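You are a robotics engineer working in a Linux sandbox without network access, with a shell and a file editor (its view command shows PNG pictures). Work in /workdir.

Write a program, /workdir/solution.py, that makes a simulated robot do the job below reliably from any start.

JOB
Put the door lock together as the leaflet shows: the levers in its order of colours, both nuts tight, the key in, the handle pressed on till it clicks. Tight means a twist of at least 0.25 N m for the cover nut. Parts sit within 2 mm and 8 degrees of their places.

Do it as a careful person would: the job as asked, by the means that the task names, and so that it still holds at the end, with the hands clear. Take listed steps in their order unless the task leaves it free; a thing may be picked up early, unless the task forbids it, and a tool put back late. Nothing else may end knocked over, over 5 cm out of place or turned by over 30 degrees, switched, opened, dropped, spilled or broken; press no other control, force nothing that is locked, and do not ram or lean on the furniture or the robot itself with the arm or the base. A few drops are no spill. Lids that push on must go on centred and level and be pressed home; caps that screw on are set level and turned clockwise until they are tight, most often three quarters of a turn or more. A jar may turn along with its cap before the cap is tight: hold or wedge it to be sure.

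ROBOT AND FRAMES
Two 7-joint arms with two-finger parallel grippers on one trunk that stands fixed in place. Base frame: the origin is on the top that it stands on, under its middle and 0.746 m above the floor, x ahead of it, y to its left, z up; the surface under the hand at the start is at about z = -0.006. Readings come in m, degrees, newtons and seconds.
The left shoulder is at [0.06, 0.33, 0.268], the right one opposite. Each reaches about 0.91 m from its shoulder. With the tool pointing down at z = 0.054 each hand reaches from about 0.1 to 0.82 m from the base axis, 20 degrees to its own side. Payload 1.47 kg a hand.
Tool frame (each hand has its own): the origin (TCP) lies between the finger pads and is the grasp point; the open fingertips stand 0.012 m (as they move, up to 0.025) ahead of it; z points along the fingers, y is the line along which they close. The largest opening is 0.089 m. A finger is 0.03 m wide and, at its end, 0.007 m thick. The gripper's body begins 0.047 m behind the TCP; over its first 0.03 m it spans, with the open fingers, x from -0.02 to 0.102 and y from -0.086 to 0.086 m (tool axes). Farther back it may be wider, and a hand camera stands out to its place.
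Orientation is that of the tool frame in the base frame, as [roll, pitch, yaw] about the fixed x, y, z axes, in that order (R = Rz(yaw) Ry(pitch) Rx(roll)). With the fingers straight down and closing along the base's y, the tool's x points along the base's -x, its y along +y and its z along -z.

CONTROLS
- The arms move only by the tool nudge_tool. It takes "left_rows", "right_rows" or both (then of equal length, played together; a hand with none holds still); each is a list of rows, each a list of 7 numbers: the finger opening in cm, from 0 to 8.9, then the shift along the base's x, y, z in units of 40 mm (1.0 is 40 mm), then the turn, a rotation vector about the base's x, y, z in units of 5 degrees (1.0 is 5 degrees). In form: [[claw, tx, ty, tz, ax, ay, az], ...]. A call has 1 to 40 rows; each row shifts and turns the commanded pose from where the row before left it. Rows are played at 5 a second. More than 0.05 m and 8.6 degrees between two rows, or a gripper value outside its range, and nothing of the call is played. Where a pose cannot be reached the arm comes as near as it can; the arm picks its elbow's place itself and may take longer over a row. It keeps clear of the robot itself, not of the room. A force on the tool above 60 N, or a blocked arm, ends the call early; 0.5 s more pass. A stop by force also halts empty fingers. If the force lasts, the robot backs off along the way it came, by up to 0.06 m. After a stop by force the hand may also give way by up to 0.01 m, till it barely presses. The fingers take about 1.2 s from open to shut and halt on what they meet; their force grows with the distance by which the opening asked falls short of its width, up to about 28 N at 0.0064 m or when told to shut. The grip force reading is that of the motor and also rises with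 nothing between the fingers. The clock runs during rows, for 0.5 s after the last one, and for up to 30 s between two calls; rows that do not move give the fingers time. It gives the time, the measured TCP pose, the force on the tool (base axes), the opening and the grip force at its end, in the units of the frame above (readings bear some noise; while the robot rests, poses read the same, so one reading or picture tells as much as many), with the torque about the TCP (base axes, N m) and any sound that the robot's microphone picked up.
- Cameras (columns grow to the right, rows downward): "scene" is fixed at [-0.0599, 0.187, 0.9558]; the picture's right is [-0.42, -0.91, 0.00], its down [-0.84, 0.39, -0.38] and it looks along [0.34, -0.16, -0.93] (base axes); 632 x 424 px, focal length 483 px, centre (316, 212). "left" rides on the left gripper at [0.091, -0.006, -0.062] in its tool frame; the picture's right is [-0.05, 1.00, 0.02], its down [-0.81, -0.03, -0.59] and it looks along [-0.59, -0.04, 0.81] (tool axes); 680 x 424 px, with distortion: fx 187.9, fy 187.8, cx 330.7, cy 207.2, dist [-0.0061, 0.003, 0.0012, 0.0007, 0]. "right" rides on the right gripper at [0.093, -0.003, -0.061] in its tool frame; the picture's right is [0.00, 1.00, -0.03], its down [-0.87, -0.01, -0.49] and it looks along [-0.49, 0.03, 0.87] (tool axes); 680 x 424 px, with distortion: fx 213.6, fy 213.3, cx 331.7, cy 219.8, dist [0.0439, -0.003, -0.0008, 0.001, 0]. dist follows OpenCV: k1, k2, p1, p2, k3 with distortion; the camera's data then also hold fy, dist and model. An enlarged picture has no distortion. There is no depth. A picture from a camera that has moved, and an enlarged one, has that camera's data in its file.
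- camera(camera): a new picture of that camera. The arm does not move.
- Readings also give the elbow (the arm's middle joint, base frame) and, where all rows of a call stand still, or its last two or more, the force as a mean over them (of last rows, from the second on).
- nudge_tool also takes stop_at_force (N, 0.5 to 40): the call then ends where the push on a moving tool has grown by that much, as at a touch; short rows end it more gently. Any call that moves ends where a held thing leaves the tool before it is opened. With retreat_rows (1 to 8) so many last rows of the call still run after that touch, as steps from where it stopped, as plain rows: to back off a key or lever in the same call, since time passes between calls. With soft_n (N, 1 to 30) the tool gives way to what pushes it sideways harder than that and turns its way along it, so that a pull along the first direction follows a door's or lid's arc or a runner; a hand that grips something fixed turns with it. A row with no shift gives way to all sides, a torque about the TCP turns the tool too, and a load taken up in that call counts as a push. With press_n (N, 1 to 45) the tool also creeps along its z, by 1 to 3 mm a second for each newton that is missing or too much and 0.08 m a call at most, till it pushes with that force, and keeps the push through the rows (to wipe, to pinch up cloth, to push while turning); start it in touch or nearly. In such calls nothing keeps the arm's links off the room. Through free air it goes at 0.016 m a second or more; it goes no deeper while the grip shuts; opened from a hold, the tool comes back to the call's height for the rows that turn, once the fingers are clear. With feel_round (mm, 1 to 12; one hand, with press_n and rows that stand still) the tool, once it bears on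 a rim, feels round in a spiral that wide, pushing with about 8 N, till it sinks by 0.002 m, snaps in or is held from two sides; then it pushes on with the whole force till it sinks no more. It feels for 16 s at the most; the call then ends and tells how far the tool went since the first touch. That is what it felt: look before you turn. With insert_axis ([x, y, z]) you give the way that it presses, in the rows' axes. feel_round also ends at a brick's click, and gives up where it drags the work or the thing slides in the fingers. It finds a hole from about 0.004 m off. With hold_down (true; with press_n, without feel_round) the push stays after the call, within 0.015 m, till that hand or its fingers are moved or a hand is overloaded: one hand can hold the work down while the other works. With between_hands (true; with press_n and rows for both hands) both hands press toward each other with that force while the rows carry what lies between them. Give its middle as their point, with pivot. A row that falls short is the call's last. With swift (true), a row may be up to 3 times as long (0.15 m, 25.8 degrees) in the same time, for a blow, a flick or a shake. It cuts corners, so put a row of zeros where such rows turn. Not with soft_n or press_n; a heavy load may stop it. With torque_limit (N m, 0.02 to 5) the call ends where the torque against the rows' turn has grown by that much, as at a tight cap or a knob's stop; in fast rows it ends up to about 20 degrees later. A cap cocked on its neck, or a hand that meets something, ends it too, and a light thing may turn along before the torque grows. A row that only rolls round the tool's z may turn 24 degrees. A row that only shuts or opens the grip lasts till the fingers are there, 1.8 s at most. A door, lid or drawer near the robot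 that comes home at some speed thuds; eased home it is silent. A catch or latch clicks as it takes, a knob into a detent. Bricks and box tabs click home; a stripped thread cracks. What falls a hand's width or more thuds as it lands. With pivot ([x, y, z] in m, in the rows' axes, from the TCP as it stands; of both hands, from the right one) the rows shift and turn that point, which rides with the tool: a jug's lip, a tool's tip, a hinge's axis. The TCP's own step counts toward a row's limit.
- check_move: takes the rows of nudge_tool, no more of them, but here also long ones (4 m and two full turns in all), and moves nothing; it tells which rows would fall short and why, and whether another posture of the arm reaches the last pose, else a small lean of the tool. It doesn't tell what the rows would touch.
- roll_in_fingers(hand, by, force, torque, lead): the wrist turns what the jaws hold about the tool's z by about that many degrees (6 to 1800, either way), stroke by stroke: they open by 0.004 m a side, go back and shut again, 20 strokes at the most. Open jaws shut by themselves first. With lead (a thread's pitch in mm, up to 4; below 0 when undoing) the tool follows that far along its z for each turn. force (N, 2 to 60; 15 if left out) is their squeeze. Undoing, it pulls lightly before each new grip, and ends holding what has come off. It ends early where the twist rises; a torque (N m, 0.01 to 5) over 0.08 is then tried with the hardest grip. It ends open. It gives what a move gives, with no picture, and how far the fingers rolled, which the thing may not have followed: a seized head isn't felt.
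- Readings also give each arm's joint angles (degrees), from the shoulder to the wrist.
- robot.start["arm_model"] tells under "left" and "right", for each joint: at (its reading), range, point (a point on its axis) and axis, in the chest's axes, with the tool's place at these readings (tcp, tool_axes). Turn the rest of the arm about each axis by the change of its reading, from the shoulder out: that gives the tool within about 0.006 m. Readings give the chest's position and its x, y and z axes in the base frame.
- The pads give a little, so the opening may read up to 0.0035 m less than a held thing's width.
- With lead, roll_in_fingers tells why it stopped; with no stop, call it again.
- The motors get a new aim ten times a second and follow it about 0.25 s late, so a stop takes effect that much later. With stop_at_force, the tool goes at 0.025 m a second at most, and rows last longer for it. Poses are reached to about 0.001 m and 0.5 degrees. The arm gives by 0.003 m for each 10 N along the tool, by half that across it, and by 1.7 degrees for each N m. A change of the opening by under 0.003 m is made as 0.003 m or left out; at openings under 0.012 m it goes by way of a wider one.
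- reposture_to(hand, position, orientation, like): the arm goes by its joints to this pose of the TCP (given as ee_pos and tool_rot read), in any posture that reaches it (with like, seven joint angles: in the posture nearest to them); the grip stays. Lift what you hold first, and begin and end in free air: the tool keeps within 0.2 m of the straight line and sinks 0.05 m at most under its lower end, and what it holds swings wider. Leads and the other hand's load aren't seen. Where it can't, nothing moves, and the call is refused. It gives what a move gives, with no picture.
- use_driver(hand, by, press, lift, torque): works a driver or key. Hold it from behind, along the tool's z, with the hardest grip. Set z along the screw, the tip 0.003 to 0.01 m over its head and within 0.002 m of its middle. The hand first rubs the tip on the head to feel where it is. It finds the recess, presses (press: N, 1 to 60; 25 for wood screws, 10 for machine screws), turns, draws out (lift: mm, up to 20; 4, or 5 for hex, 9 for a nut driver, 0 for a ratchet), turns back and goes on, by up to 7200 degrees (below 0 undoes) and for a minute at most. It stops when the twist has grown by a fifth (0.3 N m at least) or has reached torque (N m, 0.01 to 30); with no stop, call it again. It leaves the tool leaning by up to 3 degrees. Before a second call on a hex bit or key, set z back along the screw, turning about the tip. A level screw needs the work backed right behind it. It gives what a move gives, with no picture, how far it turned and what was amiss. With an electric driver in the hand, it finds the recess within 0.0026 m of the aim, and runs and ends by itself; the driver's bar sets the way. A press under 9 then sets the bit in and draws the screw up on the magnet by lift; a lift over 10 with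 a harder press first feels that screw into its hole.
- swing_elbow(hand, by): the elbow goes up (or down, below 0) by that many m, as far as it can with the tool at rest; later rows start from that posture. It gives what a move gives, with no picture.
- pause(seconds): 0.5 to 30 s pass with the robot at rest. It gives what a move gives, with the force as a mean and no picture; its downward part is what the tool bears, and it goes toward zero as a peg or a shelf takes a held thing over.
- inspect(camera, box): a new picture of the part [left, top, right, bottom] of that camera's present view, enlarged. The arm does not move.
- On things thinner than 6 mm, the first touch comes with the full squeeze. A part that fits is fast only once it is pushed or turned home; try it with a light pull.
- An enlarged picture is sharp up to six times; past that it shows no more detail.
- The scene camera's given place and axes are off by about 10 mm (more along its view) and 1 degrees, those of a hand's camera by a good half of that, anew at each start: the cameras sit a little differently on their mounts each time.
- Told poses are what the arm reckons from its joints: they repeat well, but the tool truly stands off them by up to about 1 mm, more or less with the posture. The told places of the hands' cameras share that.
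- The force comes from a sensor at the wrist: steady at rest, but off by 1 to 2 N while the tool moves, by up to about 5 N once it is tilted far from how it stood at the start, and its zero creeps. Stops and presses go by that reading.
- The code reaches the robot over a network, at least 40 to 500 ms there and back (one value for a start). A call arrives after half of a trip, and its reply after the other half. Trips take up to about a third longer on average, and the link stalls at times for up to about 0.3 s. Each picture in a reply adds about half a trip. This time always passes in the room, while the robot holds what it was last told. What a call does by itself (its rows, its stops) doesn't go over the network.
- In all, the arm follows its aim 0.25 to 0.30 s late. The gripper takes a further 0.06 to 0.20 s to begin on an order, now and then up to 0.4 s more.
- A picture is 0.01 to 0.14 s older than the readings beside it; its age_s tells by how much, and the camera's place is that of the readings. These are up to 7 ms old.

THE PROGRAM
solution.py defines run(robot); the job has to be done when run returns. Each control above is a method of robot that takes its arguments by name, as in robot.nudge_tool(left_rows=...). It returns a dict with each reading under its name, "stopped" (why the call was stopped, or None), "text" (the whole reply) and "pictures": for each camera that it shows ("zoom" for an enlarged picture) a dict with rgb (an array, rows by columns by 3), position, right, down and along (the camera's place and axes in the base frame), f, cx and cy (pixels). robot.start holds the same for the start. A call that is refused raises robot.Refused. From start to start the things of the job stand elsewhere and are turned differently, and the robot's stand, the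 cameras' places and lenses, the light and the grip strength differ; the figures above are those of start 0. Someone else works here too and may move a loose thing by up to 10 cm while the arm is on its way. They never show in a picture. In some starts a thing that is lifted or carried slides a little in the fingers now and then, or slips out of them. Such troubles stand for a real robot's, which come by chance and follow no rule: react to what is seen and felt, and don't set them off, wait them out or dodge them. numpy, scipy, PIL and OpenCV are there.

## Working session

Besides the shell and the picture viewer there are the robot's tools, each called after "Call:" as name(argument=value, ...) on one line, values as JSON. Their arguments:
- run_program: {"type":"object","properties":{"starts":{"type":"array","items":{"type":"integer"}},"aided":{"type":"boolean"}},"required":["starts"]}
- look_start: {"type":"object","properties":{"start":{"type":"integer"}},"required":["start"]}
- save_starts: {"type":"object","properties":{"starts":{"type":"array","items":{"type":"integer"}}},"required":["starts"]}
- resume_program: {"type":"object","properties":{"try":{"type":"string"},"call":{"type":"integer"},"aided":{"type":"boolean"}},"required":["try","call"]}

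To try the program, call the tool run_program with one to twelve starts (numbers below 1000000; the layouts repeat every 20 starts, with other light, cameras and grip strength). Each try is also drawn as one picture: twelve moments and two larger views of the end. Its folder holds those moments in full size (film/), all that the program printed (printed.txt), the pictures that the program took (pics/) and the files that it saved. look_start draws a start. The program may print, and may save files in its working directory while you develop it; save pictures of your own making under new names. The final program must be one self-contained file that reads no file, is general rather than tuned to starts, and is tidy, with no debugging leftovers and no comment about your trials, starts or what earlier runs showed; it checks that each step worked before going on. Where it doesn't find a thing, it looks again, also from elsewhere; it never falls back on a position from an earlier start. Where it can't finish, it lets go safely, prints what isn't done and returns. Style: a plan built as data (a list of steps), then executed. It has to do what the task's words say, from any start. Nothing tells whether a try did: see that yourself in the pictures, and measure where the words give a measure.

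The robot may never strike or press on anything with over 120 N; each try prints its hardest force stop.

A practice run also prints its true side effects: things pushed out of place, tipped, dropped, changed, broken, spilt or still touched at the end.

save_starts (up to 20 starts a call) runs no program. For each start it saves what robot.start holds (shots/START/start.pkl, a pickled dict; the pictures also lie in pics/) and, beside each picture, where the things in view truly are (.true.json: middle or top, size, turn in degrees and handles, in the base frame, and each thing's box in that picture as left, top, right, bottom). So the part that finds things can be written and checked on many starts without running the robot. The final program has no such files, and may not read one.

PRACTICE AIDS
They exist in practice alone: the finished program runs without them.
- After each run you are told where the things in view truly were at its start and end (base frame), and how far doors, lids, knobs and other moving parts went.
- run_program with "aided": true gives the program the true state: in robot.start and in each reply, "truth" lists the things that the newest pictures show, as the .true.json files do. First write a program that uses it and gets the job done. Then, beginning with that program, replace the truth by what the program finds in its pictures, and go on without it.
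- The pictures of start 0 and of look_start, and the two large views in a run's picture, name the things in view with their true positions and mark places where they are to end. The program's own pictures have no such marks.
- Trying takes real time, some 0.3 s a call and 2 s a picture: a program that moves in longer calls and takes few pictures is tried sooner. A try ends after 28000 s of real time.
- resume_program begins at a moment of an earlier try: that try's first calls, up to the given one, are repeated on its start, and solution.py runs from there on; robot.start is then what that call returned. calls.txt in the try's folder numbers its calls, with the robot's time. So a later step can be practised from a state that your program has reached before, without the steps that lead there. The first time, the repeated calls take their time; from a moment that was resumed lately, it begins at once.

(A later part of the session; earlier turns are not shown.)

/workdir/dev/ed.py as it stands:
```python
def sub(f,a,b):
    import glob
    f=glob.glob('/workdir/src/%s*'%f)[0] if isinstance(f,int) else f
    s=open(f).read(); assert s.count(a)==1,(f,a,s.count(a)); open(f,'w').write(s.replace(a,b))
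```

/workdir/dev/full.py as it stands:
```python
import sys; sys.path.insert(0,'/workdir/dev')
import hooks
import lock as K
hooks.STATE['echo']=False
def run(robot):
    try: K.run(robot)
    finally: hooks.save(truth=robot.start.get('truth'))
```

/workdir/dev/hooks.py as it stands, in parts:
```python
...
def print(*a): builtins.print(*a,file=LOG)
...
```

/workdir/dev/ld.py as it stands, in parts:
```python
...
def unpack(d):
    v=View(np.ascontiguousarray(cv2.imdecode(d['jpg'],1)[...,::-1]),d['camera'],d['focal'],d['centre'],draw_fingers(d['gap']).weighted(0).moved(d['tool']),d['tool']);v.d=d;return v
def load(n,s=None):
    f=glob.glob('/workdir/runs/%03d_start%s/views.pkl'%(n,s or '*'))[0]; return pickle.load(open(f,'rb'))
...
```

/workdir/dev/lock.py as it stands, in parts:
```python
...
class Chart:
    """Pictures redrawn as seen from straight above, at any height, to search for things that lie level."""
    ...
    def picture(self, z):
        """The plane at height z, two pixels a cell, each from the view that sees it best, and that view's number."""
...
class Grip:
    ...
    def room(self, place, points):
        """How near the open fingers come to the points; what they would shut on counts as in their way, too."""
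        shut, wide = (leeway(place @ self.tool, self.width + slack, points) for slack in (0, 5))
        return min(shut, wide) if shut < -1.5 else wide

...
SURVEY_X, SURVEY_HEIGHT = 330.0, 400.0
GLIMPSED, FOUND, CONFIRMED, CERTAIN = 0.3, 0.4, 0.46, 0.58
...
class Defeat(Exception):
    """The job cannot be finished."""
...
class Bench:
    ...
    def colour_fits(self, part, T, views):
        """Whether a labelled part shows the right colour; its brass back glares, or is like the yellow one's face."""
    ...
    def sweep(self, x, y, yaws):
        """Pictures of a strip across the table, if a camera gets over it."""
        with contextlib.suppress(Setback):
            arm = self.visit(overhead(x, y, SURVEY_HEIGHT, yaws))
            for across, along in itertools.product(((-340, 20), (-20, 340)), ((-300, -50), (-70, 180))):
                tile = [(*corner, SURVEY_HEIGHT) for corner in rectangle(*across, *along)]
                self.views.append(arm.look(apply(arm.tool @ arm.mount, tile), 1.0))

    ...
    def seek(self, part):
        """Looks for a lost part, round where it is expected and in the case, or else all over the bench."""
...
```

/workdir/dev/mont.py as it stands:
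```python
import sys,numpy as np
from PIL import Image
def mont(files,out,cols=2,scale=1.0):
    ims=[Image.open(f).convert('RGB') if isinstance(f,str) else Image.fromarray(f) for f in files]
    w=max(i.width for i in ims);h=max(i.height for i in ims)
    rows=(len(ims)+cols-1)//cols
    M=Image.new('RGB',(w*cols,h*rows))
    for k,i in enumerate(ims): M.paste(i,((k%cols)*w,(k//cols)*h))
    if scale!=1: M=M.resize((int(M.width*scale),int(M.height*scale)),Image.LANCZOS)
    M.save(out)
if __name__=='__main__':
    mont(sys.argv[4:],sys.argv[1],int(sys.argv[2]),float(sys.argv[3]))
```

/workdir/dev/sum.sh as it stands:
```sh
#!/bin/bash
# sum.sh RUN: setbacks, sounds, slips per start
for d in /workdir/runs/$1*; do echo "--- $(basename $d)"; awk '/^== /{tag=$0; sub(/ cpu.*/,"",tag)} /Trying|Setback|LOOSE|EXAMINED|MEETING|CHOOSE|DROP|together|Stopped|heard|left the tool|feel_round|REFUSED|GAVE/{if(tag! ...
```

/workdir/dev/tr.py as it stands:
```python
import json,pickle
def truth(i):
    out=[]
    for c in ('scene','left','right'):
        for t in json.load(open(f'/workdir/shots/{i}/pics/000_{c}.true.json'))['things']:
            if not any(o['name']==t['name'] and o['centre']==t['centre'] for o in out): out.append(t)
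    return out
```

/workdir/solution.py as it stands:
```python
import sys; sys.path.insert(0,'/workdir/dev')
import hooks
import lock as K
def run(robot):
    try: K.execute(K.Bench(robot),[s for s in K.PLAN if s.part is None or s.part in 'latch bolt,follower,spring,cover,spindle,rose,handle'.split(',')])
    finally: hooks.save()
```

Call:
run_program(starts=[111,114,128], aided=true)

```text
start 111: the program ran to its end; ended at 508 s after 290 calls; force stops 0; side effects: none; picture: runs/059_start111/film.png
truly, at the start (base frame, m): lock case middle [0.33, -0.294, 0.019], turned -68.0 degrees; red lock lever middle [0.312, -0.144, 0.016], turned 126.0 degrees; yellow lock lever middle [0.354, -0.117, 0.016], turned 121.0 degrees; green lock lever middle [0.458, -0.074, 0.016], turned -87.0 degrees; blue lock lever middle [0.408, -0.097, 0.016], turned 124.0 degrees; latch bolt middle [0.448, -0.26, 0.009], turned -88.0 degrees; dead bolt middle [0.531, -0.261, 0.009], turned -72.0 degrees; brass follower middle [0.484, -0.002, 0.012], turned -71.0 degrees; nylon spacer middle [0.294, 0.033, 0.002], turned -82.0 degrees; handle rose middle [0.371, -0.021, 0.003], turned -114.0 degrees; lock cover middle [0.378, -0.527, 0.022], turned 106.0 degrees; square spindle middle [0.476, -0.432, 0.031], turned -174.0 degrees; door key middle [0.485, -0.484, 0.039], turned -79.0 degrees; coil spring middle [0.485, -0.564, 0.026], turned 120.0 degrees; cover nut middle [0.541, -0.009, 0.009], turned 118.0 degrees; cover nut middle [0.258, -0.017, 0.009], turned 62.0 degrees
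truly, at the end (base frame, m): lock case middle [0.33, -0.295, 0.019], turned -68.0 degrees; red lock lever middle [0.312, -0.144, 0.016], turned 126.0 degrees; yellow lock lever middle [0.354, -0.117, 0.016], turned 121.0 degrees; green lock lever middle [0.458, -0.074, 0.016], turned -87.0 degrees; blue lock lever middle [0.408, -0.097, 0.016], turned 124.0 degrees; latch bolt middle [0.362, -0.295, 0.012], turned -68.0 degrees; dead bolt middle [0.531, -0.261, 0.009], turned -72.0 degrees; brass follower middle [0.326, -0.244, 0.015], turned -67.0 degrees; nylon spacer middle [0.294, 0.033, 0.002], turned -82.0 degrees; handle rose middle [0.318, -0.246, 0.031], turned -79.0 degrees; lock cover middle [0.331, -0.295, 0.03], turned -68.0 degrees; square spindle middle [0.318, -0.247, 0.03], turned 113.0 degrees; door key middle [0.485, -0.483, 0.039], turned -79.0 degrees; coil spring middle [0.367, -0.323, 0.014], turned -68.0 degrees; cover nut middle [0.541, -0.009, 0.009], turned 118.0 degrees; cover nut middle [0.258, -0.017, 0.009], turned 62.0 degrees

start 114: the program ran to its end; ended at 458 s after 278 calls; force stops 0; side effects: none; picture: runs/059_start114/film.png
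truly, at the start (base frame, m): lock case middle [0.275, -0.082, 0.01], turned -64.0 degrees; red lock lever middle [0.317, 0.125, 0.008], turned -76.0 degrees; yellow lock lever middle [0.214, 0.09, 0.008], turned -70.0 degrees; green lock lever middle [0.372, 0.143, 0.008], turned -71.0 degrees; blue lock lever middle [0.266, 0.107, 0.008], turned -71.0 degrees; latch bolt middle [0.393, -0.078, 0.0], turned -96.0 degrees; dead bolt middle [0.463, -0.03, 0.001], turned -91.0 degrees; brass follower middle [0.378, 0.033, 0.003], turned 27.0 degrees; nylon spacer middle [0.364, 0.222, -0.006], turned -113.0 degrees; handle rose middle [0.294, 0.262, -0.005], turned -53.0 degrees; lock cover middle [0.234, -0.36, 0.014], turned -111.0 degrees; square spindle middle [0.363, -0.226, 0.022], turned -150.0 degrees; door key middle [0.378, -0.277, 0.031], turned -74.0 degrees; coil spring middle [0.396, -0.336, 0.017], turned 102.0 degrees; cover nut middle [0.535, 0.147, 0.0], turned 119.0 degrees; cover nut middle [0.113, 0.157, 0.0], turned 109.0 degrees
truly, at the end (base frame, m): lock case middle [0.276, -0.082, 0.01], turned -64.0 degrees; red lock lever middle [0.317, 0.125, 0.008], turned -76.0 degrees; yellow lock lever middle [0.214, 0.09, 0.008], turned -70.0 degrees; green lock lever middle [0.372, 0.143, 0.008], turned -71.0 degrees; blue lock lever middle [0.266, 0.107, 0.008], turned -71.0 degrees; latch bolt middle [0.309, -0.08, 0.003], turned -64.0 degrees; dead bolt middle [0.463, -0.03, 0.001], turned -91.0 degrees; brass follower middle [0.268, -0.031, 0.006], turned -64.0 degrees; nylon spacer middle [0.364, 0.222, -0.006], turned -113.0 degrees; handle rose middle [0.261, -0.033, 0.022], turned 135.0 degrees; lock cover middle [0.276, -0.082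, 0.022], turned -64.0 degrees; square spindle middle [0.261, -0.034, 0.021], turned -154.0 degrees; door key middle [0.379, -0.277, 0.031], turned -74.0 degrees; coil spring middle [0.316, -0.108, 0.005], turned -65.0 degrees; cover nut middle [0.535, 0.147, 0.0], turned 119.0 degrees; cover nut middle [0.113, 0.157, 0.0], turned 109.0 degrees

start 128: the program ran to its end; ended at 1061 s after 341 calls; force stops 0; side effects: none; picture: runs/059_start128/film.png
truly, at the start (base frame, m): lock case middle [0.226, -0.285, 0.017], turned -81.0 degrees; red lock lever middle [0.19, -0.149, 0.013], turned -80.0 degrees; yellow lock lever middle [0.364, -0.116, 0.013], turned -73.0 degrees; green lock lever middle [0.247, -0.136, 0.013], turned -78.0 degrees; blue lock lever middle [0.308, -0.125, 0.013], turned -77.0 degrees; latch bolt middle [0.451, -0.316, 0.006], turned 59.0 degrees; dead bolt middle [0.358, -0.313, 0.006], turned 109.0 degrees; brass follower middle [0.255, 0.015, 0.009], turned -81.0 degrees; nylon spacer middle [0.268, -0.022, -0.001], turned -123.0 degrees; handle rose middle [0.33, 0.039, 0.0], turned -83.0 degrees; lock cover middle [0.099, -0.497, 0.019], turned 117.0 degrees; square spindle middle [0.365, -0.518, 0.029], turned 156.0 degrees; door key middle [0.354, -0.572, 0.038], turned -106.0 degrees; coil spring middle [0.342, -0.636, 0.024], turned 79.0 degrees; cover nut middle [0.492, -0.027, 0.006], turned 109.0 degrees; cover nut middle [0.483, -0.163, 0.006], turned 115.0 degrees
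truly, at the end (base frame, m): lock case middle [0.227, -0.286, 0.017], turned -81.0 degrees; red lock lever middle [0.19, -0.149, 0.013], turned -80.0 degrees; yellow lock lever middle [0.364, -0.116, 0.013], turned -73.0 degrees; green lock lever middle [0.247, -0.136, 0.013], turned -78.0 degrees; blue lock lever middle [0.308, -0.125, 0.013], turned -77.0 degrees; latch bolt middle [0.262, -0.293, 0.009], turned -81.0 degrees; dead bolt middle [0.358, -0.313, 0.006], turned 109.0 degrees; brass follower middle [0.234, -0.232, 0.012], turned -81.0 degrees; nylon spacer middle [0.268, -0.022, -0.001], turned -123.0 degrees; handle rose middle [0.33, 0.039, 0.0], turned -83.0 degrees; lock cover middle [0.099, -0.497, 0.019], turned 117.0 degrees; square spindle middle [0.365, -0.518, 0.029], turned 156.0 degrees; door key middle [0.354, -0.572, 0.038], turned -106.0 degrees; coil spring middle [0.261, -0.325, 0.011], turned 98.0 degrees; cover nut middle [0.492, -0.027, 0.006], turned 109.0 degrees; cover nut middle [0.483, -0.163, 0.006], turned 115.0 degrees
```

```bash
cd /workdir && dev/sum.sh 059 170; cd dev; python3 t60.py 059
```

```text
--- 059_start111
== press_home handle call 275
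   #287 t501 r nudge [ 323.4 -251.1  110.9] g0.0 F [-4.6  4.1 17.4] {'stop_at_force': 15} heard: snap
PRINT The lock is together.
--- 059_start114
== press_home handle call 261
   #275 t451 r nudge [266.1 -37.4 102.1] g0.0 F [-3.6  2.1 20.7] {'stop_at_force': 15} heard: snap
PRINT The lock is together.
--- 059_start128
== set_in latch bolt call 59
   #83 t169 r nudge [ 271.3 -352.7   35.7] g30.7 F [-2.1  1.1  0.8] {'press_n': 5, 'insert_axis': [0, 0, -1], 'feel_round': 3} the right tool went since the first touch: 
== set_in cover call 160
PRINT Setback: the cover is not where it should be.
   EXAMINED cover at [392. 136.   3.] -> 0.30 [391.  135.4   4. ] up [ 0. -0.  1.] low 0.8 v73 6s
   EXAMINED cover at [405. 139.  19.] -> 0.30 [404.6 134.2  20.6] up [ 0. -0.  1.] low 17.5 v76 6s
   EXAMINED cover at [383. 163.  19.] -> 0.27 [404.4 135.6  19.8] up [-0.  0.  1.] low 16.5 v79 6s
   EXAMINED cover at [436. 161.  37.] -> 0.30 [395.3 198.4   4.7] up [0.01 0.   1.  ] low 0.9 v86 10s
   EXAMINED cover at [406. 199.  11.] -> 0.31 [395.5 198.6   5. ] up [ 0. -0.  1.] low 1.8 v89 10s
   EXAMINED/RUMMAGED cover at [405. 132.] -> 0.26 [395.1 169.   51.2] up [ 0.01 -0.95  0.33] low 2.7 v95 192s
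   EXAMINED cover at [409. 163.  36.] -> 0.29 [395.3 198.5   5.1] up [0. 0. 1.] low 2.0 v102 10s
   EXAMINED/RUMMAGED cover at [535. 132.] -> 0.17 [465.7 175.6   5.3] up [-0.71 -0.66  0.24] low -80.3 v108 190s
   EXAMINED cover at [321. 362.  10.] -> 0.29 [312.8 361.1   3.5] up [-0.  0.  1.] low 0.3 v115 10s
   EXAMINED cover at [394. 200.  12.] -> 0.31 [399.2 198.    4.3] up [0. 0. 1.] low 1.0 v118 10s
   EXAMINED cover at [337. 359.  36.] -> 0.32 [318.9 361.7   7.7] up [ 0.   -0.01  1.  ] low 4.2 v121 10s
   EXAMINED/RUMMAGED cover at [445. 256.] -> 0.32 [435.  172.9  13.1] up [-0.    0.04 -1.  ] low 9.1 v127 191s
   EXAMINED/RUMMAGED cover at [300. 209.] -> 0.30 [382.3 171.2  20.4] up [-0.09  0.01 -1.  ] low 14.6 v137 185s
   EXAMINED/RUMMAGED cover at [300.  56.] -> 0.32 [403.1 134.4   4.4] up [ 0.14  0.05 -0.99] low -2.4 v147 189s
   EXAMINED/RUMMAGED cover at [445.   9.] -> 0.24 [404.5 135.1  10.8] up [-0.11  0.09 -0.99] low 3.6 v157 189s
PRINT Stopped: the cover is nowhere to be found. Not done: put the cover on, put the spindle in, put the rose on, put the handle on, press the handle home, bring the hand
059_start111 yaw -68 handle [-0.3 -0.1  2.9 -1.  -3.4  0.5] spindle [ 0.2 -0.3  0.   0.2  0.1  0.9]

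    r at [2.4 0.3] 0N(-0.0,0.0)d(0,0,0.0) 4N(0.3,0.1)d(0,0,-0.2) 8N(1.4,0.3)d(1,1,-0.5) 11N(2.1,0.7)d(3,2,-1.0) 14N(3.2,1.1)d(3,2,-1.2) 18N(5.1,2.9)d(3,2,-1.7) SNAP -1N(-0.1,0.3)d(-1,-0,9.8) -0N(0.1,0.2)d(-0,-0,13.7)
059_start114 yaw -64 handle [-0.2  0.1  1.8  0.2 -2.1  0.1] spindle [-0.2  0.2 -0.   0.3  0.1 -0.5]

    r at [1.6 0.8] 0N(-0.5,-0.1)d(0,0,0.0) 4N(-0.1,-0.4)d(-0,-0,-0.2) 7N(0.6,-0.4)d(0,1,-0.6) 9N(1.5,0.3)d(1,1,-0.9) 12N(2.0,0.0)d(1,2,-1.6) 15N(2.1,0.3)d(1,3,-1.7) 17N(3.3,0.4)d(2,3,-2.0) 21N(2.9,2.2)d(3,3,-2.2) SNAP -0N(-0.2,-0.4)d(-1,-0,9.3) -0N(0.1,-0.4)d(-1,-1,11.6)
```

```bash
cd /workdir && grep -h "^   cand\|SEEK\|EXAMINED" runs/059_start128/log.txt | head -28 | cut -c1-170; echo; grep -h "cand cover\|SEEK\|EXAMINED" runs/056_start128/log.txt | head -6 | cut -c1-170; grep "repos\|Setback" runs/059_start128/log.txt | head -14 | cut -c1-140;  cd dev; export OMP_NUM_THREADS=1; python3 - <<'E'
from ld import *
D=load(59,128)
V=[d for d in D['views'] if d['tag']==''];print([(i,d['hand'][0],*d['camera'][:3,3].round().astype(int).tolist()) for i,d in enumerate(V)])
pickle.dump(V,open('sv128.pkl','wb'))
V=[unpack(d) for d in V if d['camera'][2,3]>390]
ch=Chart(V,(-100,-800),(700,500),2.);t=ch.picture(15)[0];t=np.exp(t)-40
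cv2.imwrite('a.png',np.clip(t,0,255).astype(np.uint8).swapaxes(0,1)[::-1,::-1,::-1])
E
```

```text
   cand stand 0.68(369,-592,-2 y-101 t0) 0.48(367,-600,-2 y-101 t0) 0.43(380,-594,-2 y78 t0) 0.38(378,-603,-2 y78 t0) 0.36(377,-612,-2 y78 t0) 5s
   cand cover 0.41(404,132,-2 y176 t0) 0.38(404,130,-2 y-3 t0) 0.38(382,150,12 y86 t0) 0.36(400,194,-2 y-3 t0) 0.35(404,128,13 y176 t0) 9s
   cand latch bolt 0.68(474,-279,-2 y58 t0) 0.40(215,132,-2 y-123 t0) 0.39(209,123,-2 y-123 t0) 0.33(278,199,-2 y56 t0) 0.27(257,199,-2 y57 t0) 3s
   cand dead bolt 0.66(352,-297,-2 y108 t0) 0.32(189,161,-2 y-124 t0) 0.30(325,-139,-3 y16 t0) 0.29(232,172,-2 y58 t0) 0.28(214,135,-3 y-121 t0) 2s
   cand first lever 0.87(303,-103,12 y-76 t0) 0.86(242,-115,12 y-77 t0) 0.84(357,-95,12 y-72 t0) 0.81(186,-127,12 y-79 t0) 0.46(239,-114,-2 y-77 t0) 3s
   cand second lever 0.87(303,-103,12 y-76 t0) 0.86(242,-115,12 y-77 t0) 0.84(357,-95,12 y-72 t0) 0.46(239,-114,-2 y-77 t0) 0.45(302,-102,-2 y-76 t0) 3s
   cand third lever 0.87(303,-103,12 y-76 t0) 0.86(242,-115,12 y-77 t0) 0.46(239,-114,-2 y-77 t0) 0.45(302,-102,-2 y-76 t0) 0.40(232,225,-2 y-124 t0) 3s
   cand fourth lever 0.87(303,-103,12 y-76 t0) 0.45(302,-102,-2 y-76 t0) 0.40(232,225,-2 y-124 t0) 0.39(236,227,12 y-123 t0) 0.38(199,179,-2 y54 t0) 3s
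   cand rose 0.58(331,37,-2 y0 t0) 0.22(218,-148,-2 y0 t0) 0.21(281,-138,-2 y0 t0) 0.18(334,-131,-2 y0 t0) 0.15(271,-140,-2 y0 t0) 1s
   cand follower 0.70(247,11,-2 y-81 t0) 0.54(247,11,-2 y98 t0) 0.48(247,11,-2 y-176 t0) 0.47(247,11,-2 y1 t0) 0.32(233,214,-2 y142 t0) 1s
   cand first nut 0.76(483,-164,-2 y0 t0) 0.75(492,-29,-2 y0 t0) 0.24(268,-21,-2 y0 t0) 0.22(334,-129,-2 y0 t0) 0.21(486,-24,-2 y0 t0) 1s
   cand second nut 0.75(492,-29,-2 y0 t0) 0.24(268,-21,-2 y0 t0) 0.22(334,-129,-2 y0 t0) 0.21(486,-24,-2 y0 t0) 0.21(220,-147,-2 y0 t0) 1s
   cand spacer 0.81(269,-23,-2 y0 t0) 0.31(110,-335,-2 y0 t0) 0.29(428,199,-2 y0 t0) 0.29(28,-283,-3 y0 t0) 0.23(458,197,-2 y0 t0) 1s
   cand stand 0.57(368,-590,-2 y-101 t0) 0.45(367,-597,-1 y-101 t0) 0.43(370,-585,-1 y-101 t0) 0.39(366,-602,-1 y-101 t0) 0.39(371,-580,-1 y-101 t0) 3s
   cand handle 0.62(387,-647,17 y-98 t0) 0.35(387,-647,18 y-93 t0) 0.34(387,-647,18 y-109 t0) 0.33(387,-642,18 y-101 t0) 0.32(387,-647,18 y-86 t0) 2s
   cand spring 0.57(340,-637,23 y-100 t0) 0.54(342,-631,23 y-100 t0) 0.48(340,-642,24 y-100 t0) 0.43(343,-625,24 y-99 t0) 0.42(337,-632,24 y-106 t0) 1s
   cand key 0.69(353,-571,0 y-106 t0) 0.40(350,-575,0 y-105 t0) 0.33(352,-566,0 y-108 t0) 0.31(359,-572,0 y-82 t0) 0.26(354,-576,0 y-106 t0) 1s
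   cand spindle 0.65(364,-518,0 y-115 t0) 0.33(371,-521,0 y-116 t0) 0.31(364,-523,0 y-76 t0) 0.11(253,-718,0 y0 t0) 0.11(253,-718,0 y0 t0) 0s
   SEEK cover 67
   cand cover 0.35(391,136,-2 y-4 t0) 0.32(404,139,13 y176 t0) 0.31(399,200,-2 y176 t0) 0.31(390,136,12 y-4 t0) 0.31(399,134,-3 y177 t0) 4s
   cand cover 0.32(394,135,-2 y176 t0) 0.32(394,135,-2 y-3 t0) 0.30(404,138,13 y176 t0) 0.28(403,138,13 y-3 t0) 0s
   cand cover 0.33(401,133,-3 y176 t0) 0.31(401,133,-3 y-3 t0) 0.28(403,134,12 y176 t0) 0.25(403,136,12 y-3 t0) 0s
   cand cover 0.40(404,134,13 y176 t0) 0.35(404,133,12 y-3 t0) 0.33(395,135,-2 y-3 t0) 0.31(391,135,-2 y176 t0) 0s
   EXAMINED cover at [392. 136.   3.] -> 0.30 [391.  135.4   4. ] up [ 0. -0.  1.] low 0.8 v73 6s
   cand cover 0.41(393,135,-3 y-3 t0) 0.39(393,135,-3 y176 t0) 0.31(404,139,13 y176 t0) 0.28(403,136,13 y-3 t0) 0s
   cand cover 0.31(401,133,-2 y176 t0) 0.29(401,133,-3 y-3 t0) 0.27(405,135,13 y178 t0) 0.26(404,136,13 y-3 t0) 0s
   cand cover 0.38(404,134,13 y176 t0) 0.34(400,134,-3 y176 t0) 0.34(404,134,12 y-3 t0) 0.32(400,134,-3 y-3 t0) 0s
   EXAMINED cover at [405. 139.  19.] -> 0.30 [404.6 134.2  20.6] up [ 0. -0.  1.] low 17.5 v76 6s

   cand cover 0.40(404,132,-1 y177 t0) 0.40(382,155,-2 y87 t0) 0.38(404,132,-2 y-3 t0) 0.37(381,148,13 y87 t0) 0.36(382,155,-2 y-92 t0) 8s
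   SEEK cover 34
   cand cover 0.26(490,-411,-2 y86 t0) 0.23(425,-443,13 y176 t0) 0.23(425,-443,13 y-3 t0) 0.23(512,-551,-2 y169 t0) 0.22(486,-468,-2 y86 t0) 4s
   cand cover 0.81(99,-497,14 y117 t0) 0.48(99,-497,14 y-62 t0) 0.46(98,-498,7 y117 t0) 0.45(102,-497,21 y118 t0) 0.44(226,-287,12 y-80 t0) 12s
   cand cover 0.85(99,-498,13 y117 t0) 0.51(99,-498,13 y-62 t0) 0.43(100,-499,21 y117 t0) 0.40(99,-499,5 y117 t0) 0.35(101,-501,21 y-62 t0) 1s
   cand cover 0.86(98,-497,13 y117 t0) 0.44(98,-496,13 y-62 t0) 0.42(96,-498,21 y117 t0) 0.35(98,-500,5 y119 t0) 0.30(100,-496,21 y-62 t0) 1s
   #3 t4 l repos [296.6 351.2 594.1] g88.7 F [0.1 0.3 0.3] [  4. -20.   1.  70.   0. 130.  -1.] cl130  
   #4 t6 r repos [ 399.5 -584.   329.3] g88.7 F [ 0.  -0.1 -0.1] [-40. -16.   2. 118.   4.  72.  71.] cl84  
   #5 t9 r repos [ 487.5 -342.9  386.2] g88.7 F [ 0.2 -0.3 -0.4] [-11. -20.   5. 115.   8.  73.  32.] cl96  
   #6 t12 r repos [339.2 204.2 308.4] g88.7 F [ 0.3 -0.2 -0.2] [ 46.   6.  13. 107.  17.  42. -44.] cl130  
   #13 t16 r repos [318.8 186.5 350.4] g88.7 F [ 0.3 -0.1  0. ] [ 46.  -0.  14. 107.  17.  48. -44.] cl116  
   #14 t19 r repos [ 219.2 -331.8  577.7] g88.7 F [-0.1  0.  -0.1] [-38. -35.  19.  80.  -1. 135.   1.] cl128  
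   #15 t21 l repos [330.4  60.  307.4] g88.7 F [-0.4  0.   0. ] [-51. -36.  16. 145. -21.  51.  61.] cl130  
   #22 t25 l repos [ 331.3 -150.1  304.5] g88.7 F [-0.3  0.5  0.2] [-60.  -5.   3. 121. -26.  38.  48.] cl130  
   #27 t32 l repos [ 265.8 -207.3  354.8] g88.7 F [-0.3  0.3  0.5] [-63.   5.  -2.  97. -13.  61.  74.] cl81  
   #28 t33 l repos [ 365.3 -191.4  311.9] g88.7 F [-0.3 -0.1  0.1] [-50.  18. -10.  83.  -1.  70.  94.] cl106  
   #29 t35 l repos [ 232.6 -300.7  201.4] g88.7 F [-0.1  0.3  0.2] [-52.  46. -40.  64.  28.  79. 152.] cl7  
   #39 t45 l repos [ 413.3 -124.6  312.9] g88.7 F [ 0.  -0.3  0. ] [-37.  25. -28.  72.  22.  90. 113.] cl98  
   #40 t48 l repos [296.6 351.2 593.7] g88.7 F [ 0.3  0.3 -0.3] [  4. -20.   1.  70.  -0. 130.  -0.] cl128  
   #41 t50 r repos [ 318.9 -673.8  305.8] g88.7 F [-0.2  0.2  0.1] [-58. -25.  12. 136. -21.  50.  52.] cl31  
[(0, 'r', 330, 249, 400), (1, 'r', 331, 250, 400), (2, 'r', 329, 246, 403), (3, 'r', 329, 246, 403), (4, 'r', 329, 246, 403), (5, 'r', 329, 246, 403), (6, 'l', 330, 21, 400), (7, 'l', 330, 21, 400), (8, 'l', 331, 20, 402), (9, 'l', 330, 20, 402), (10, 'l', 330, 20, 402), (11, 'l', 331, 20, 402), (12, 'l', 330, -191, 400), (13, 'l', 330, -191, 400), (14, 'l', 330, -191, 400), (15, 'l', 330, -190, 400), (16, 'l', 193, -225, 258), (17, 'l', 193, -225, 218), (18, 'l', 193, -225, 178), (19, 'l', 192, -225, 137), (20, 'r', 329, -715, 400), (21, 'r', 329, -714, 400), (22, 'r', 330, -714, 400), (23, 'r', 330, -714, 400), (24, 'l', 320, -285, 381), (25, 'l', 320, -285, 380), (26, 'l', 320, -285, 380), (27, 'l', 320, -285, 380), (28, 'l', 320, -285, 380), (29, 'l', 320, -285, 380), (30, 'r', 379, -594, 296), (31, 'r', 379, -594, 297), (32, 'r', 379, -594, 297), (33, 'r', 379, -594, 297)]
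```

View /workdir/dev/a.png

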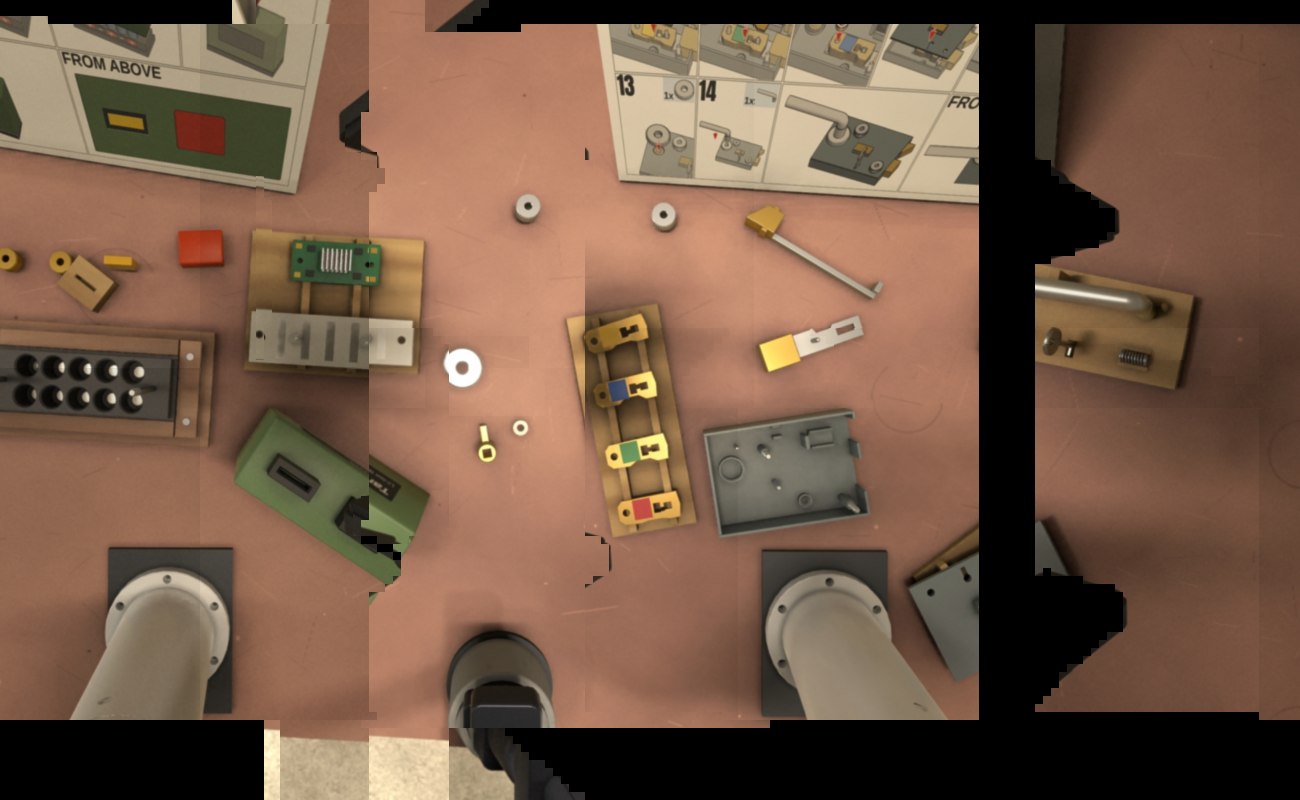

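```bash
cd /workdir/dev && sed -n 1,40p ../src/50_room.py && python3 - <<'E'
from ed import sub
sub(65,"bench.sweep(SURVEY_X, room.right + 60, [0])","bench.sweep(SURVEY_X, max(room.right + 60, y - 220), [0])")
sub(65,'''            if found.score > FOUND and self.colour_fits(part, found.pose, chart.views):
''','''            if found.score > (FOUND if part.berth else CONFIRMED) and self.colour_fits(part, found.pose, chart.views):
''')
sub(65,'''round where it is expected and in the case, or else all over the bench."""''','''round where it is expected and in the case, and then all over the bench."""''')
sub(65,'''        raise Defeat(f"the {part.name} is nowhere to be found")
''','''        if part.place is None or not part.grips:
            raise Defeat(f"the {part.name} is nowhere to be found")
        part.place = None
        return self.seek(part)
''')
E
cd .. && ./build.sh && awk 'length>120{print FILENAME": "FNR}' src/*.py
for p in stand cover "latch bolt" "dead bolt" rose follower "first nut" "second nut" spacer; do echo -n "$p: "; for d in runs/0{46,50,56,58}_*; do grep -m1 "^   cand $p" $d/log.txt | sed "s/   cand $p //" | cut -c1-4; done | sort | head -8 | tr '\n' ' '; echo; done
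```

```text
# ---------------------------------------------------------------- room for the arms

CLUTTER, RACKS = 85.0, 18.0
HOVER = 100.0
BODY_MARGIN, FLANGE_MARGIN, BASE_ROOM = 18.0, 130.0, 92.0
UNSEEN_LEAFLET = pose(430, 0, 0, -90) @ LEAFLET_SLOPE, (-900, 0, -300), (900, 330, 0)
HOME = {"left": np.array([5.0, -20, 0, 70, 0, 130, 0]), "right": np.array([-40.0, -35, 20, 80, 0, 135, 0])}
PARKED = {hand: arm_spheres(other, HOME[other])[:2] for hand, other in (HANDS, HANDS[::-1])}


def sphere_gap(centres, radii, others, other_radii, axis=(-1, -2)):
    """The least gap between two sets of spheres; with axis -1, for each of the first set."""
    squares = ((centres ** 2).sum(-1)[..., None] + (others ** 2).sum(-1)[..., None, :]
               - 2 * centres @ np.swapaxes(others, -1, -2))
    return (np.sqrt(np.maximum(squares, 0)) - radii[:, None] - other_radii).min(axis)


def from_base(points):
    """The level way to each point from the axis of the nearer arm's base."""
    return points[..., :2] - np.where(points[..., 1:2] > 0, SHOULDER["left"][:2], SHOULDER["right"][:2])


def trespass(tips):
    """How far fingertips are inside the bulging zone that the robot keeps free round a base."""
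    return np.interp(tips[..., 2], (0, 10, 20, 40, 110), (77, 81, 89, 94, 108)) - norm(from_base(tips))


def skirting(tool):
    """A tool pose, shifted out of that zone."""
    tips = apply(tool, (0, 0, 24))
    return pose(*unit(from_base(tips)) * max(trespass(tips) + 1, 0)) @ tool


def joint_path(*stations):
    return np.vstack([np.linspace(a, b, int(np.abs(b - a).max() / 5) + 3) for a, b in itertools.pairwise(stations)])


@dataclass
class Room:
    """What the arms keep clear of. Walls are taken to stand just beyond what has been seen of the table."""
stand: 0.58 0.61 0.63 0.63 0.63 0.63 0.64 0.64 
cover: 0.40 0.74 0.74 0.75 0.76 0.79 0.81 0.83 
latch bolt: 0.64 0.65 0.67 0.70 0.71 0.71 0.71 0.72 
dead bolt: 0.72 0.75 0.75 0.76 0.76 0.77 0.77 0.77 
rose: 0.51 0.53 0.53 0.53 0.53 0.53 0.54 0.54 
follower: 0.36 0.38 0.65 0.66 0.66 0.67 0.67 0.68 
first nut: 0.52 0.68 0.70 0.74 0.75 0.75 0.76 0.77 
second nut: 0.50 0.61 0.61 0.65 0.70 0.71 0.72 0.72 
spacer: 0.67 0.77 0.79 0.79 0.80 0.80 0.80 0.81 
```

```bash
cd /workdir && cp dev/full.py solution.py
```

```text
(no output)
```

Call:
run_program(starts=[148,142,147,156,140,155])

```text
start 148: the program ran to its end; ended at 1415 s after 911 calls; force stops 0; side effects: none; picture: runs/060_start148/film.png
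truly, at the start (base frame, m): lock case middle [0.226, -0.285, 0.017], turned -81.0 degrees; red lock lever middle [0.19, -0.149, 0.013], turned -80.0 degrees; yellow lock lever middle [0.364, -0.116, 0.013], turned -73.0 degrees; green lock lever middle [0.247, -0.136, 0.013], turned -78.0 degrees; blue lock lever middle [0.308, -0.125, 0.013], turned -77.0 degrees; latch bolt middle [0.451, -0.316, 0.006], turned 59.0 degrees; dead bolt middle [0.358, -0.313, 0.006], turned 109.0 degrees; brass follower middle [0.255, 0.015, 0.009], turned -81.0 degrees; nylon spacer middle [0.268, -0.022, -0.001], turned -123.0 degrees; handle rose middle [0.33, 0.039, 0.0], turned -83.0 degrees; lock cover middle [0.099, -0.497, 0.019], turned 117.0 degrees; square spindle middle [0.365, -0.518, 0.029], turned 156.0 degrees; door key middle [0.354, -0.572, 0.038], turned -106.0 degrees; coil spring middle [0.342, -0.636, 0.024], turned 79.0 degrees; cover nut middle [0.492, -0.027, 0.006], turned 109.0 degrees; cover nut middle [0.483, -0.163, 0.006], turned 115.0 degrees
truly, at the end (base frame, m): lock case middle [0.23, -0.29, 0.017], turned -81.0 degrees; yellow lock lever middle [0.22, -0.304, 0.008], turned -81.0 degrees; blue lock lever middle [0.22, -0.304, 0.014], turned -81.0 degrees; latch bolt middle [0.263, -0.297, 0.009], turned -81.0 degrees; dead bolt middle [0.223, -0.325, 0.009], turned -81.0 degrees; brass follower middle [0.237, -0.236, 0.012], turned -83.0 degrees; nylon spacer middle [0.216, -0.281, 0.018], turned -53.0 degrees; handle rose middle [0.229, -0.237, 0.029], turned -75.0 degrees; lock cover middle [0.231, -0.29, 0.029], turned -81.0 degrees; square spindle middle [0.229, -0.238, 0.028], turned -83.0 degrees; door key middle [0.198, -0.313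, 0.037], turned -81.0 degrees; cover nut middle [0.2, -0.352, 0.035], turned 148.0 degrees; cover nut middle [0.251, -0.268, 0.035], turned -161.0 degrees; door handle middle [0.223, -0.188, 0.063], turned -83.0 degrees

start 142: the program ran to its end; ended at 1950 s after 983 calls; force stops 0; side effects: none; picture: runs/060_start142/film.png
truly, at the start (base frame, m): lock case middle [0.248, -0.436, 0.02], turned -108.0 degrees; red lock lever middle [0.251, -0.197, 0.017], turned 102.0 degrees; yellow lock lever middle [0.372, -0.221, 0.017], turned 69.0 degrees; green lock lever middle [0.309, -0.21, 0.017], turned 79.0 degrees; blue lock lever middle [0.191, -0.193, 0.017], turned 78.0 degrees; latch bolt middle [0.345, -0.453, 0.009], turned -107.0 degrees; dead bolt middle [0.425, -0.469, 0.01], turned -92.0 degrees; brass follower middle [0.428, -0.271, 0.012], turned 164.0 degrees; nylon spacer middle [0.282, -0.133, 0.002], turned -109.0 degrees; handle rose middle [0.334, -0.116, 0.004], turned -85.0 degrees; lock cover middle [0.176, -0.666, 0.023], turned 49.0 degrees; square spindle middle [0.38, -0.597, 0.032], turned 85.0 degrees; door key middle [0.377, -0.65, 0.04], turned -93.0 degrees; coil spring middle [0.373, -0.713, 0.027], turned -93.0 degrees; cover nut middle [0.409, -0.128, 0.009], turned 138.0 degrees; cover nut middle [0.203, -0.067, 0.009], turned 115.0 degrees
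truly, at the end (base frame, m): lock case middle [0.257, -0.437, 0.02], turned -108.0 degrees; red lock lever middle [0.243, -0.446, 0.008], turned -108.0 degrees; yellow lock lever middle [0.242, -0.446, 0.011], turned -109.0 degrees; green lock lever middle [0.242, -0.446, 0.014], turned -109.0 degrees; blue lock lever middle [0.242, -0.446, 0.017], turned -109.0 degrees; latch bolt middle [0.283, -0.458, 0.012], turned -108.0 degrees; dead bolt middle [0.236, -0.465, 0.012], turned -108.0 degrees; brass follower middle [0.287, -0.394, 0.015], turned -108.0 degrees; nylon spacer middle [0.249, -0.424, 0.021], turned -127.0 degrees; handle rose middle [0.28, -0.391, 0.032], turned 17.0 degrees; lock cover middle [0.258, -0.438, 0.031], turned -108.0 degrees; square spindle middle [0.28, -0.392, 0.031], turned 162.0 degrees; door key middle [0.219, -0.444, 0.039], turned -107.0 degrees; coil spring middle [0.269, -0.484, 0.014], turned -108.0 degrees; cover nut middle [0.204, -0.479, 0.037], turned -148.0 degrees; cover nut middle [0.285, -0.428, 0.037], turned -104.0 degrees

start 147: the program ran to its end; ended at 1724 s after 936 calls; force stops 0; side effects: none; picture: runs/060_start147/film.png
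truly, at the start (base frame, m): lock case middle [0.252, -0.338, 0.019], turned -88.0 degrees; red lock lever middle [0.145, -0.125, 0.017], turned 74.0 degrees; yellow lock lever middle [0.263, -0.157, 0.017], turned -86.0 degrees; green lock lever middle [0.205, -0.143, 0.017], turned 60.0 degrees; blue lock lever middle [0.312, -0.173, 0.017], turned -115.0 degrees; latch bolt middle [0.36, -0.276, 0.009], turned -97.0 degrees; dead bolt middle [0.424, -0.307, 0.009], turned -86.0 degrees; brass follower middle [0.109, -0.043, 0.012], turned -113.0 degrees; nylon spacer middle [0.316, -0.027, 0.002], turned -61.0 degrees; handle rose middle [0.336, 0.016, 0.003], turned -94.0 degrees; lock cover middle [0.195, -0.572, 0.022], turned 30.0 degrees; square spindle middle [0.405, -0.46, 0.031], turned 69.0 degrees; door key middle [0.397, -0.513, 0.04], turned -98.0 degrees; coil spring middle [0.388, -0.575, 0.026], turned 82.0 degrees; cover nut middle [0.47, 0.006, 0.009], turned 117.0 degrees; cover nut middle [0.413, -0.054, 0.009], turned 84.0 degrees
truly, at the end (base frame, m): lock case middle [0.257, -0.35, 0.019], turned -85.0 degrees; blue lock lever middle [0.247, -0.364, 0.016], turned -85.0 degrees; latch bolt middle [0.289, -0.359, 0.012], turned -86.0 degrees; dead bolt middle [0.248, -0.384, 0.012], turned -85.0 degrees; nylon spacer middle [0.245, -0.341, 0.02], turned 49.0 degrees; handle rose middle [0.26, -0.299, 0.031], turned -90.0 degrees; lock cover middle [0.257, -0.35, 0.031], turned -85.0 degrees; door key middle [0.224, -0.37, 0.039], turned -85.0 degrees; cover nut middle [0.279, -0.33, 0.037], turned -86.0 degrees; cover nut middle [0.224, -0.407, 0.037], turned 45.0 degrees; door handle middle [0.257, -0.252, 0.064], turned -85.0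 degrees

start 156: the program ran to its end; ended at 1584 s after 1001 calls; force stops 0; side effects: none; picture: runs/060_start156/film.png
truly, at the start (base frame, m): lock case middle [0.25, -0.334, 0.011], turned -87.0 degrees; red lock lever middle [0.258, -0.16, 0.008], turned -87.0 degrees; yellow lock lever middle [0.141, -0.175, 0.008], turned -85.0 degrees; green lock lever middle [0.309, -0.155, 0.008], turned -83.0 degrees; blue lock lever middle [0.192, -0.169, 0.008], turned -83.0 degrees; latch bolt middle [0.329, -0.3, 0.0], turned -88.0 degrees; dead bolt middle [0.417, -0.237, 0.001], turned -109.0 degrees; brass follower middle [0.103, -0.05, 0.003], turned -59.0 degrees; nylon spacer middle [0.166, -0.1, -0.006], turned -82.0 degrees; handle rose middle [0.279, 0.005, -0.005], turned -113.0 degrees; lock cover middle [0.077, -0.468, 0.012], turned -93.0 degrees; square spindle middle [0.355, -0.458, 0.023], turned -97.0 degrees; door key middle [0.361, -0.511, 0.031], turned -84.0 degrees; coil spring middle [0.368, -0.573, 0.018], turned 96.0 degrees; cover nut middle [0.358, 0.013, 0.0], turned 101.0 degrees; cover nut middle [0.416, -0.1, 0.0], turned 106.0 degrees
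truly, at the end (base frame, m): lock case middle [0.246, -0.335, 0.011], turned -87.0 degrees; red lock lever middle [0.236, -0.348, -0.001], turned -87.0 degrees; green lock lever middle [0.236, -0.349, 0.005], turned -87.0 degrees; latch bolt middle [0.278, -0.345, 0.003], turned -87.0 degrees; dead bolt middle [0.237, -0.368, 0.004], turned -87.0 degrees; handle rose middle [0.251, -0.285, 0.022], turned -110.0 degrees; lock cover middle [0.246, -0.335, 0.022], turned -87.0 degrees; square spindle middle [0.251, -0.285, 0.022], turned 95.0 degrees; door key middle [0.214, -0.354, 0.03], turned -87.0 degrees; cover nut middle [0.269, -0.317, 0.028], turned -2.0 degrees; cover nut middle [0.212, -0.392, 0.028], turned -153.0 degrees; door handle middle [0.248, -0.238, 0.055], turned -85.0 degrees

start 140: the program ran to its end; ended at 893 s after 469 calls; force stops 0; side effects: none; picture: runs/060_start140/film.png
truly, at the start (base frame, m): lock case middle [0.247, -0.013, 0.013], turned -49.0 degrees; red lock lever middle [0.373, 0.19, 0.01], turned -72.0 degrees; yellow lock lever middle [0.258, 0.173, 0.01], turned -81.0 degrees; green lock lever middle [0.206, 0.162, 0.01], turned 96.0 degrees; blue lock lever middle [0.318, 0.18, 0.01], turned 99.0 degrees; latch bolt middle [0.42, -0.04, 0.003], turned -91.0 degrees; dead bolt middle [0.377, 0.021, 0.003], turned -95.0 degrees; brass follower middle [0.431, 0.264, 0.006], turned -16.0 degrees; nylon spacer middle [0.154, 0.32, -0.004], turned -78.0 degrees; handle rose middle [0.31, 0.282, -0.003], turned -111.0 degrees; lock cover middle [0.171, -0.208, 0.015], turned -6.0 degrees; square spindle middle [0.399, -0.151, 0.025], turned 152.0 degrees; door key middle [0.386, -0.202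, 0.033], turned -114.0 degrees; coil spring middle [0.367, -0.272, 0.02], turned 76.0 degrees; cover nut middle [0.402, 0.367, 0.003], turned 113.0 degrees; cover nut middle [0.106, 0.223, 0.003], turned 124.0 degrees
truly, at the end (base frame, m): lock case middle [0.248, -0.014, 0.013], turned -49.0 degrees; red lock lever middle [0.248, -0.031, 0.002], turned -49.0 degrees; yellow lock lever middle [0.248, -0.031, 0.005], turned -49.0 degrees; green lock lever middle [0.248, -0.031, 0.007], turned -49.0 degrees; blue lock lever middle [0.248, -0.03, 0.01], turned -49.0 degrees; latch bolt middle [0.28, -0.003, 0.006], turned -49.0 degrees; dead bolt middle [0.261, -0.046, 0.006], turned -49.0 degrees; brass follower middle [0.227, 0.034, 0.009], turned -49.0 degrees; nylon spacer middle [0.154, 0.32, -0.004], turned -78.0 degrees; handle rose middle [0.31, 0.282, -0.003], turned -111.0 degrees; lock cover middle [0.171, -0.208, 0.015], turned -6.0 degrees; square spindle middle [0.399, -0.151, 0.025], turned 152.0 degrees; door key middle [0.386, -0.202, 0.033], turned -114.0 degrees; coil spring middle [0.295, -0.028, 0.008], turned -49.0 degrees; cover nut middle [0.402, 0.367, 0.003], turned 113.0 degrees; cover nut middle [0.106, 0.223, 0.003], turned 124.0 degrees

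start 155: the program ran to its end; ended at 3674 s after 1468 calls; force stops 0; side effects: none; picture: runs/060_start155/film.png
truly, at the start (base frame, m): lock case middle [0.268, -0.041, 0.012], turned -99.0 degrees; red lock lever middle [0.245, 0.143, 0.009], turned -93.0 degrees; yellow lock lever middle [0.406, 0.144, 0.009], turned -89.0 degrees; green lock lever middle [0.301, 0.143, 0.009], turned -94.0 degrees; blue lock lever middle [0.353, 0.144, 0.009], turned -93.0 degrees; latch bolt middle [0.444, -0.048, 0.002], turned 87.0 degrees; dead bolt middle [0.365, -0.066, 0.002], turned 93.0 degrees; brass follower middle [0.126, 0.266, 0.004], turned -79.0 degrees; nylon spacer middle [0.268, 0.31, -0.005], turned -117.0 degrees; handle rose middle [0.354, 0.29, -0.004], turned -34.0 degrees; lock cover middle [0.282, -0.224, 0.014], turned 71.0 degrees; square spindle middle [0.405, -0.161, 0.024], turned 160.0 degrees; door key middle [0.399, -0.213, 0.032], turned -97.0 degrees; coil spring middle [0.412, -0.277, 0.019], turned 79.0 degrees; cover nut middle [0.386, 0.372, 0.002], turned 122.0 degrees; cover nut middle [0.448, 0.292, 0.002], turned 92.0 degrees
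truly, at the end (base frame, m): lock case middle [0.274, -0.039, 0.012], turned -98.0 degrees; yellow lock lever middle [0.261, -0.05, 0.003], turned -98.0 degrees; green lock lever middle [0.261, -0.05, 0.006], turned -98.0 degrees; blue lock lever middle [0.261, -0.05, 0.009], turned -98.0 degrees; latch bolt middle [0.302, -0.055, 0.005], turned -98.0 degrees; dead bolt middle [0.258, -0.069, 0.005], turned -98.0 degrees; nylon spacer middle [0.264, -0.028, 0.013], turned -50.0 degrees; handle rose middle [0.289, 0.009, 0.024], turned 123.0 degrees; lock cover middle [0.274, -0.039, 0.023], turned -98.0 degrees; square spindle middle [0.289, 0.009, 0.023], turned -98.0 degrees; door key middle [0.238, -0.052, 0.031], turned -98.0 degrees; cover nut middle [0.299, -0.025, 0.029], turned -178.0 degrees; cover nut middle [0.229, -0.088, 0.029], turned -41.0 degrees; door handle middle [0.295, 0.056, 0.056], turned -98.0 degrees
```

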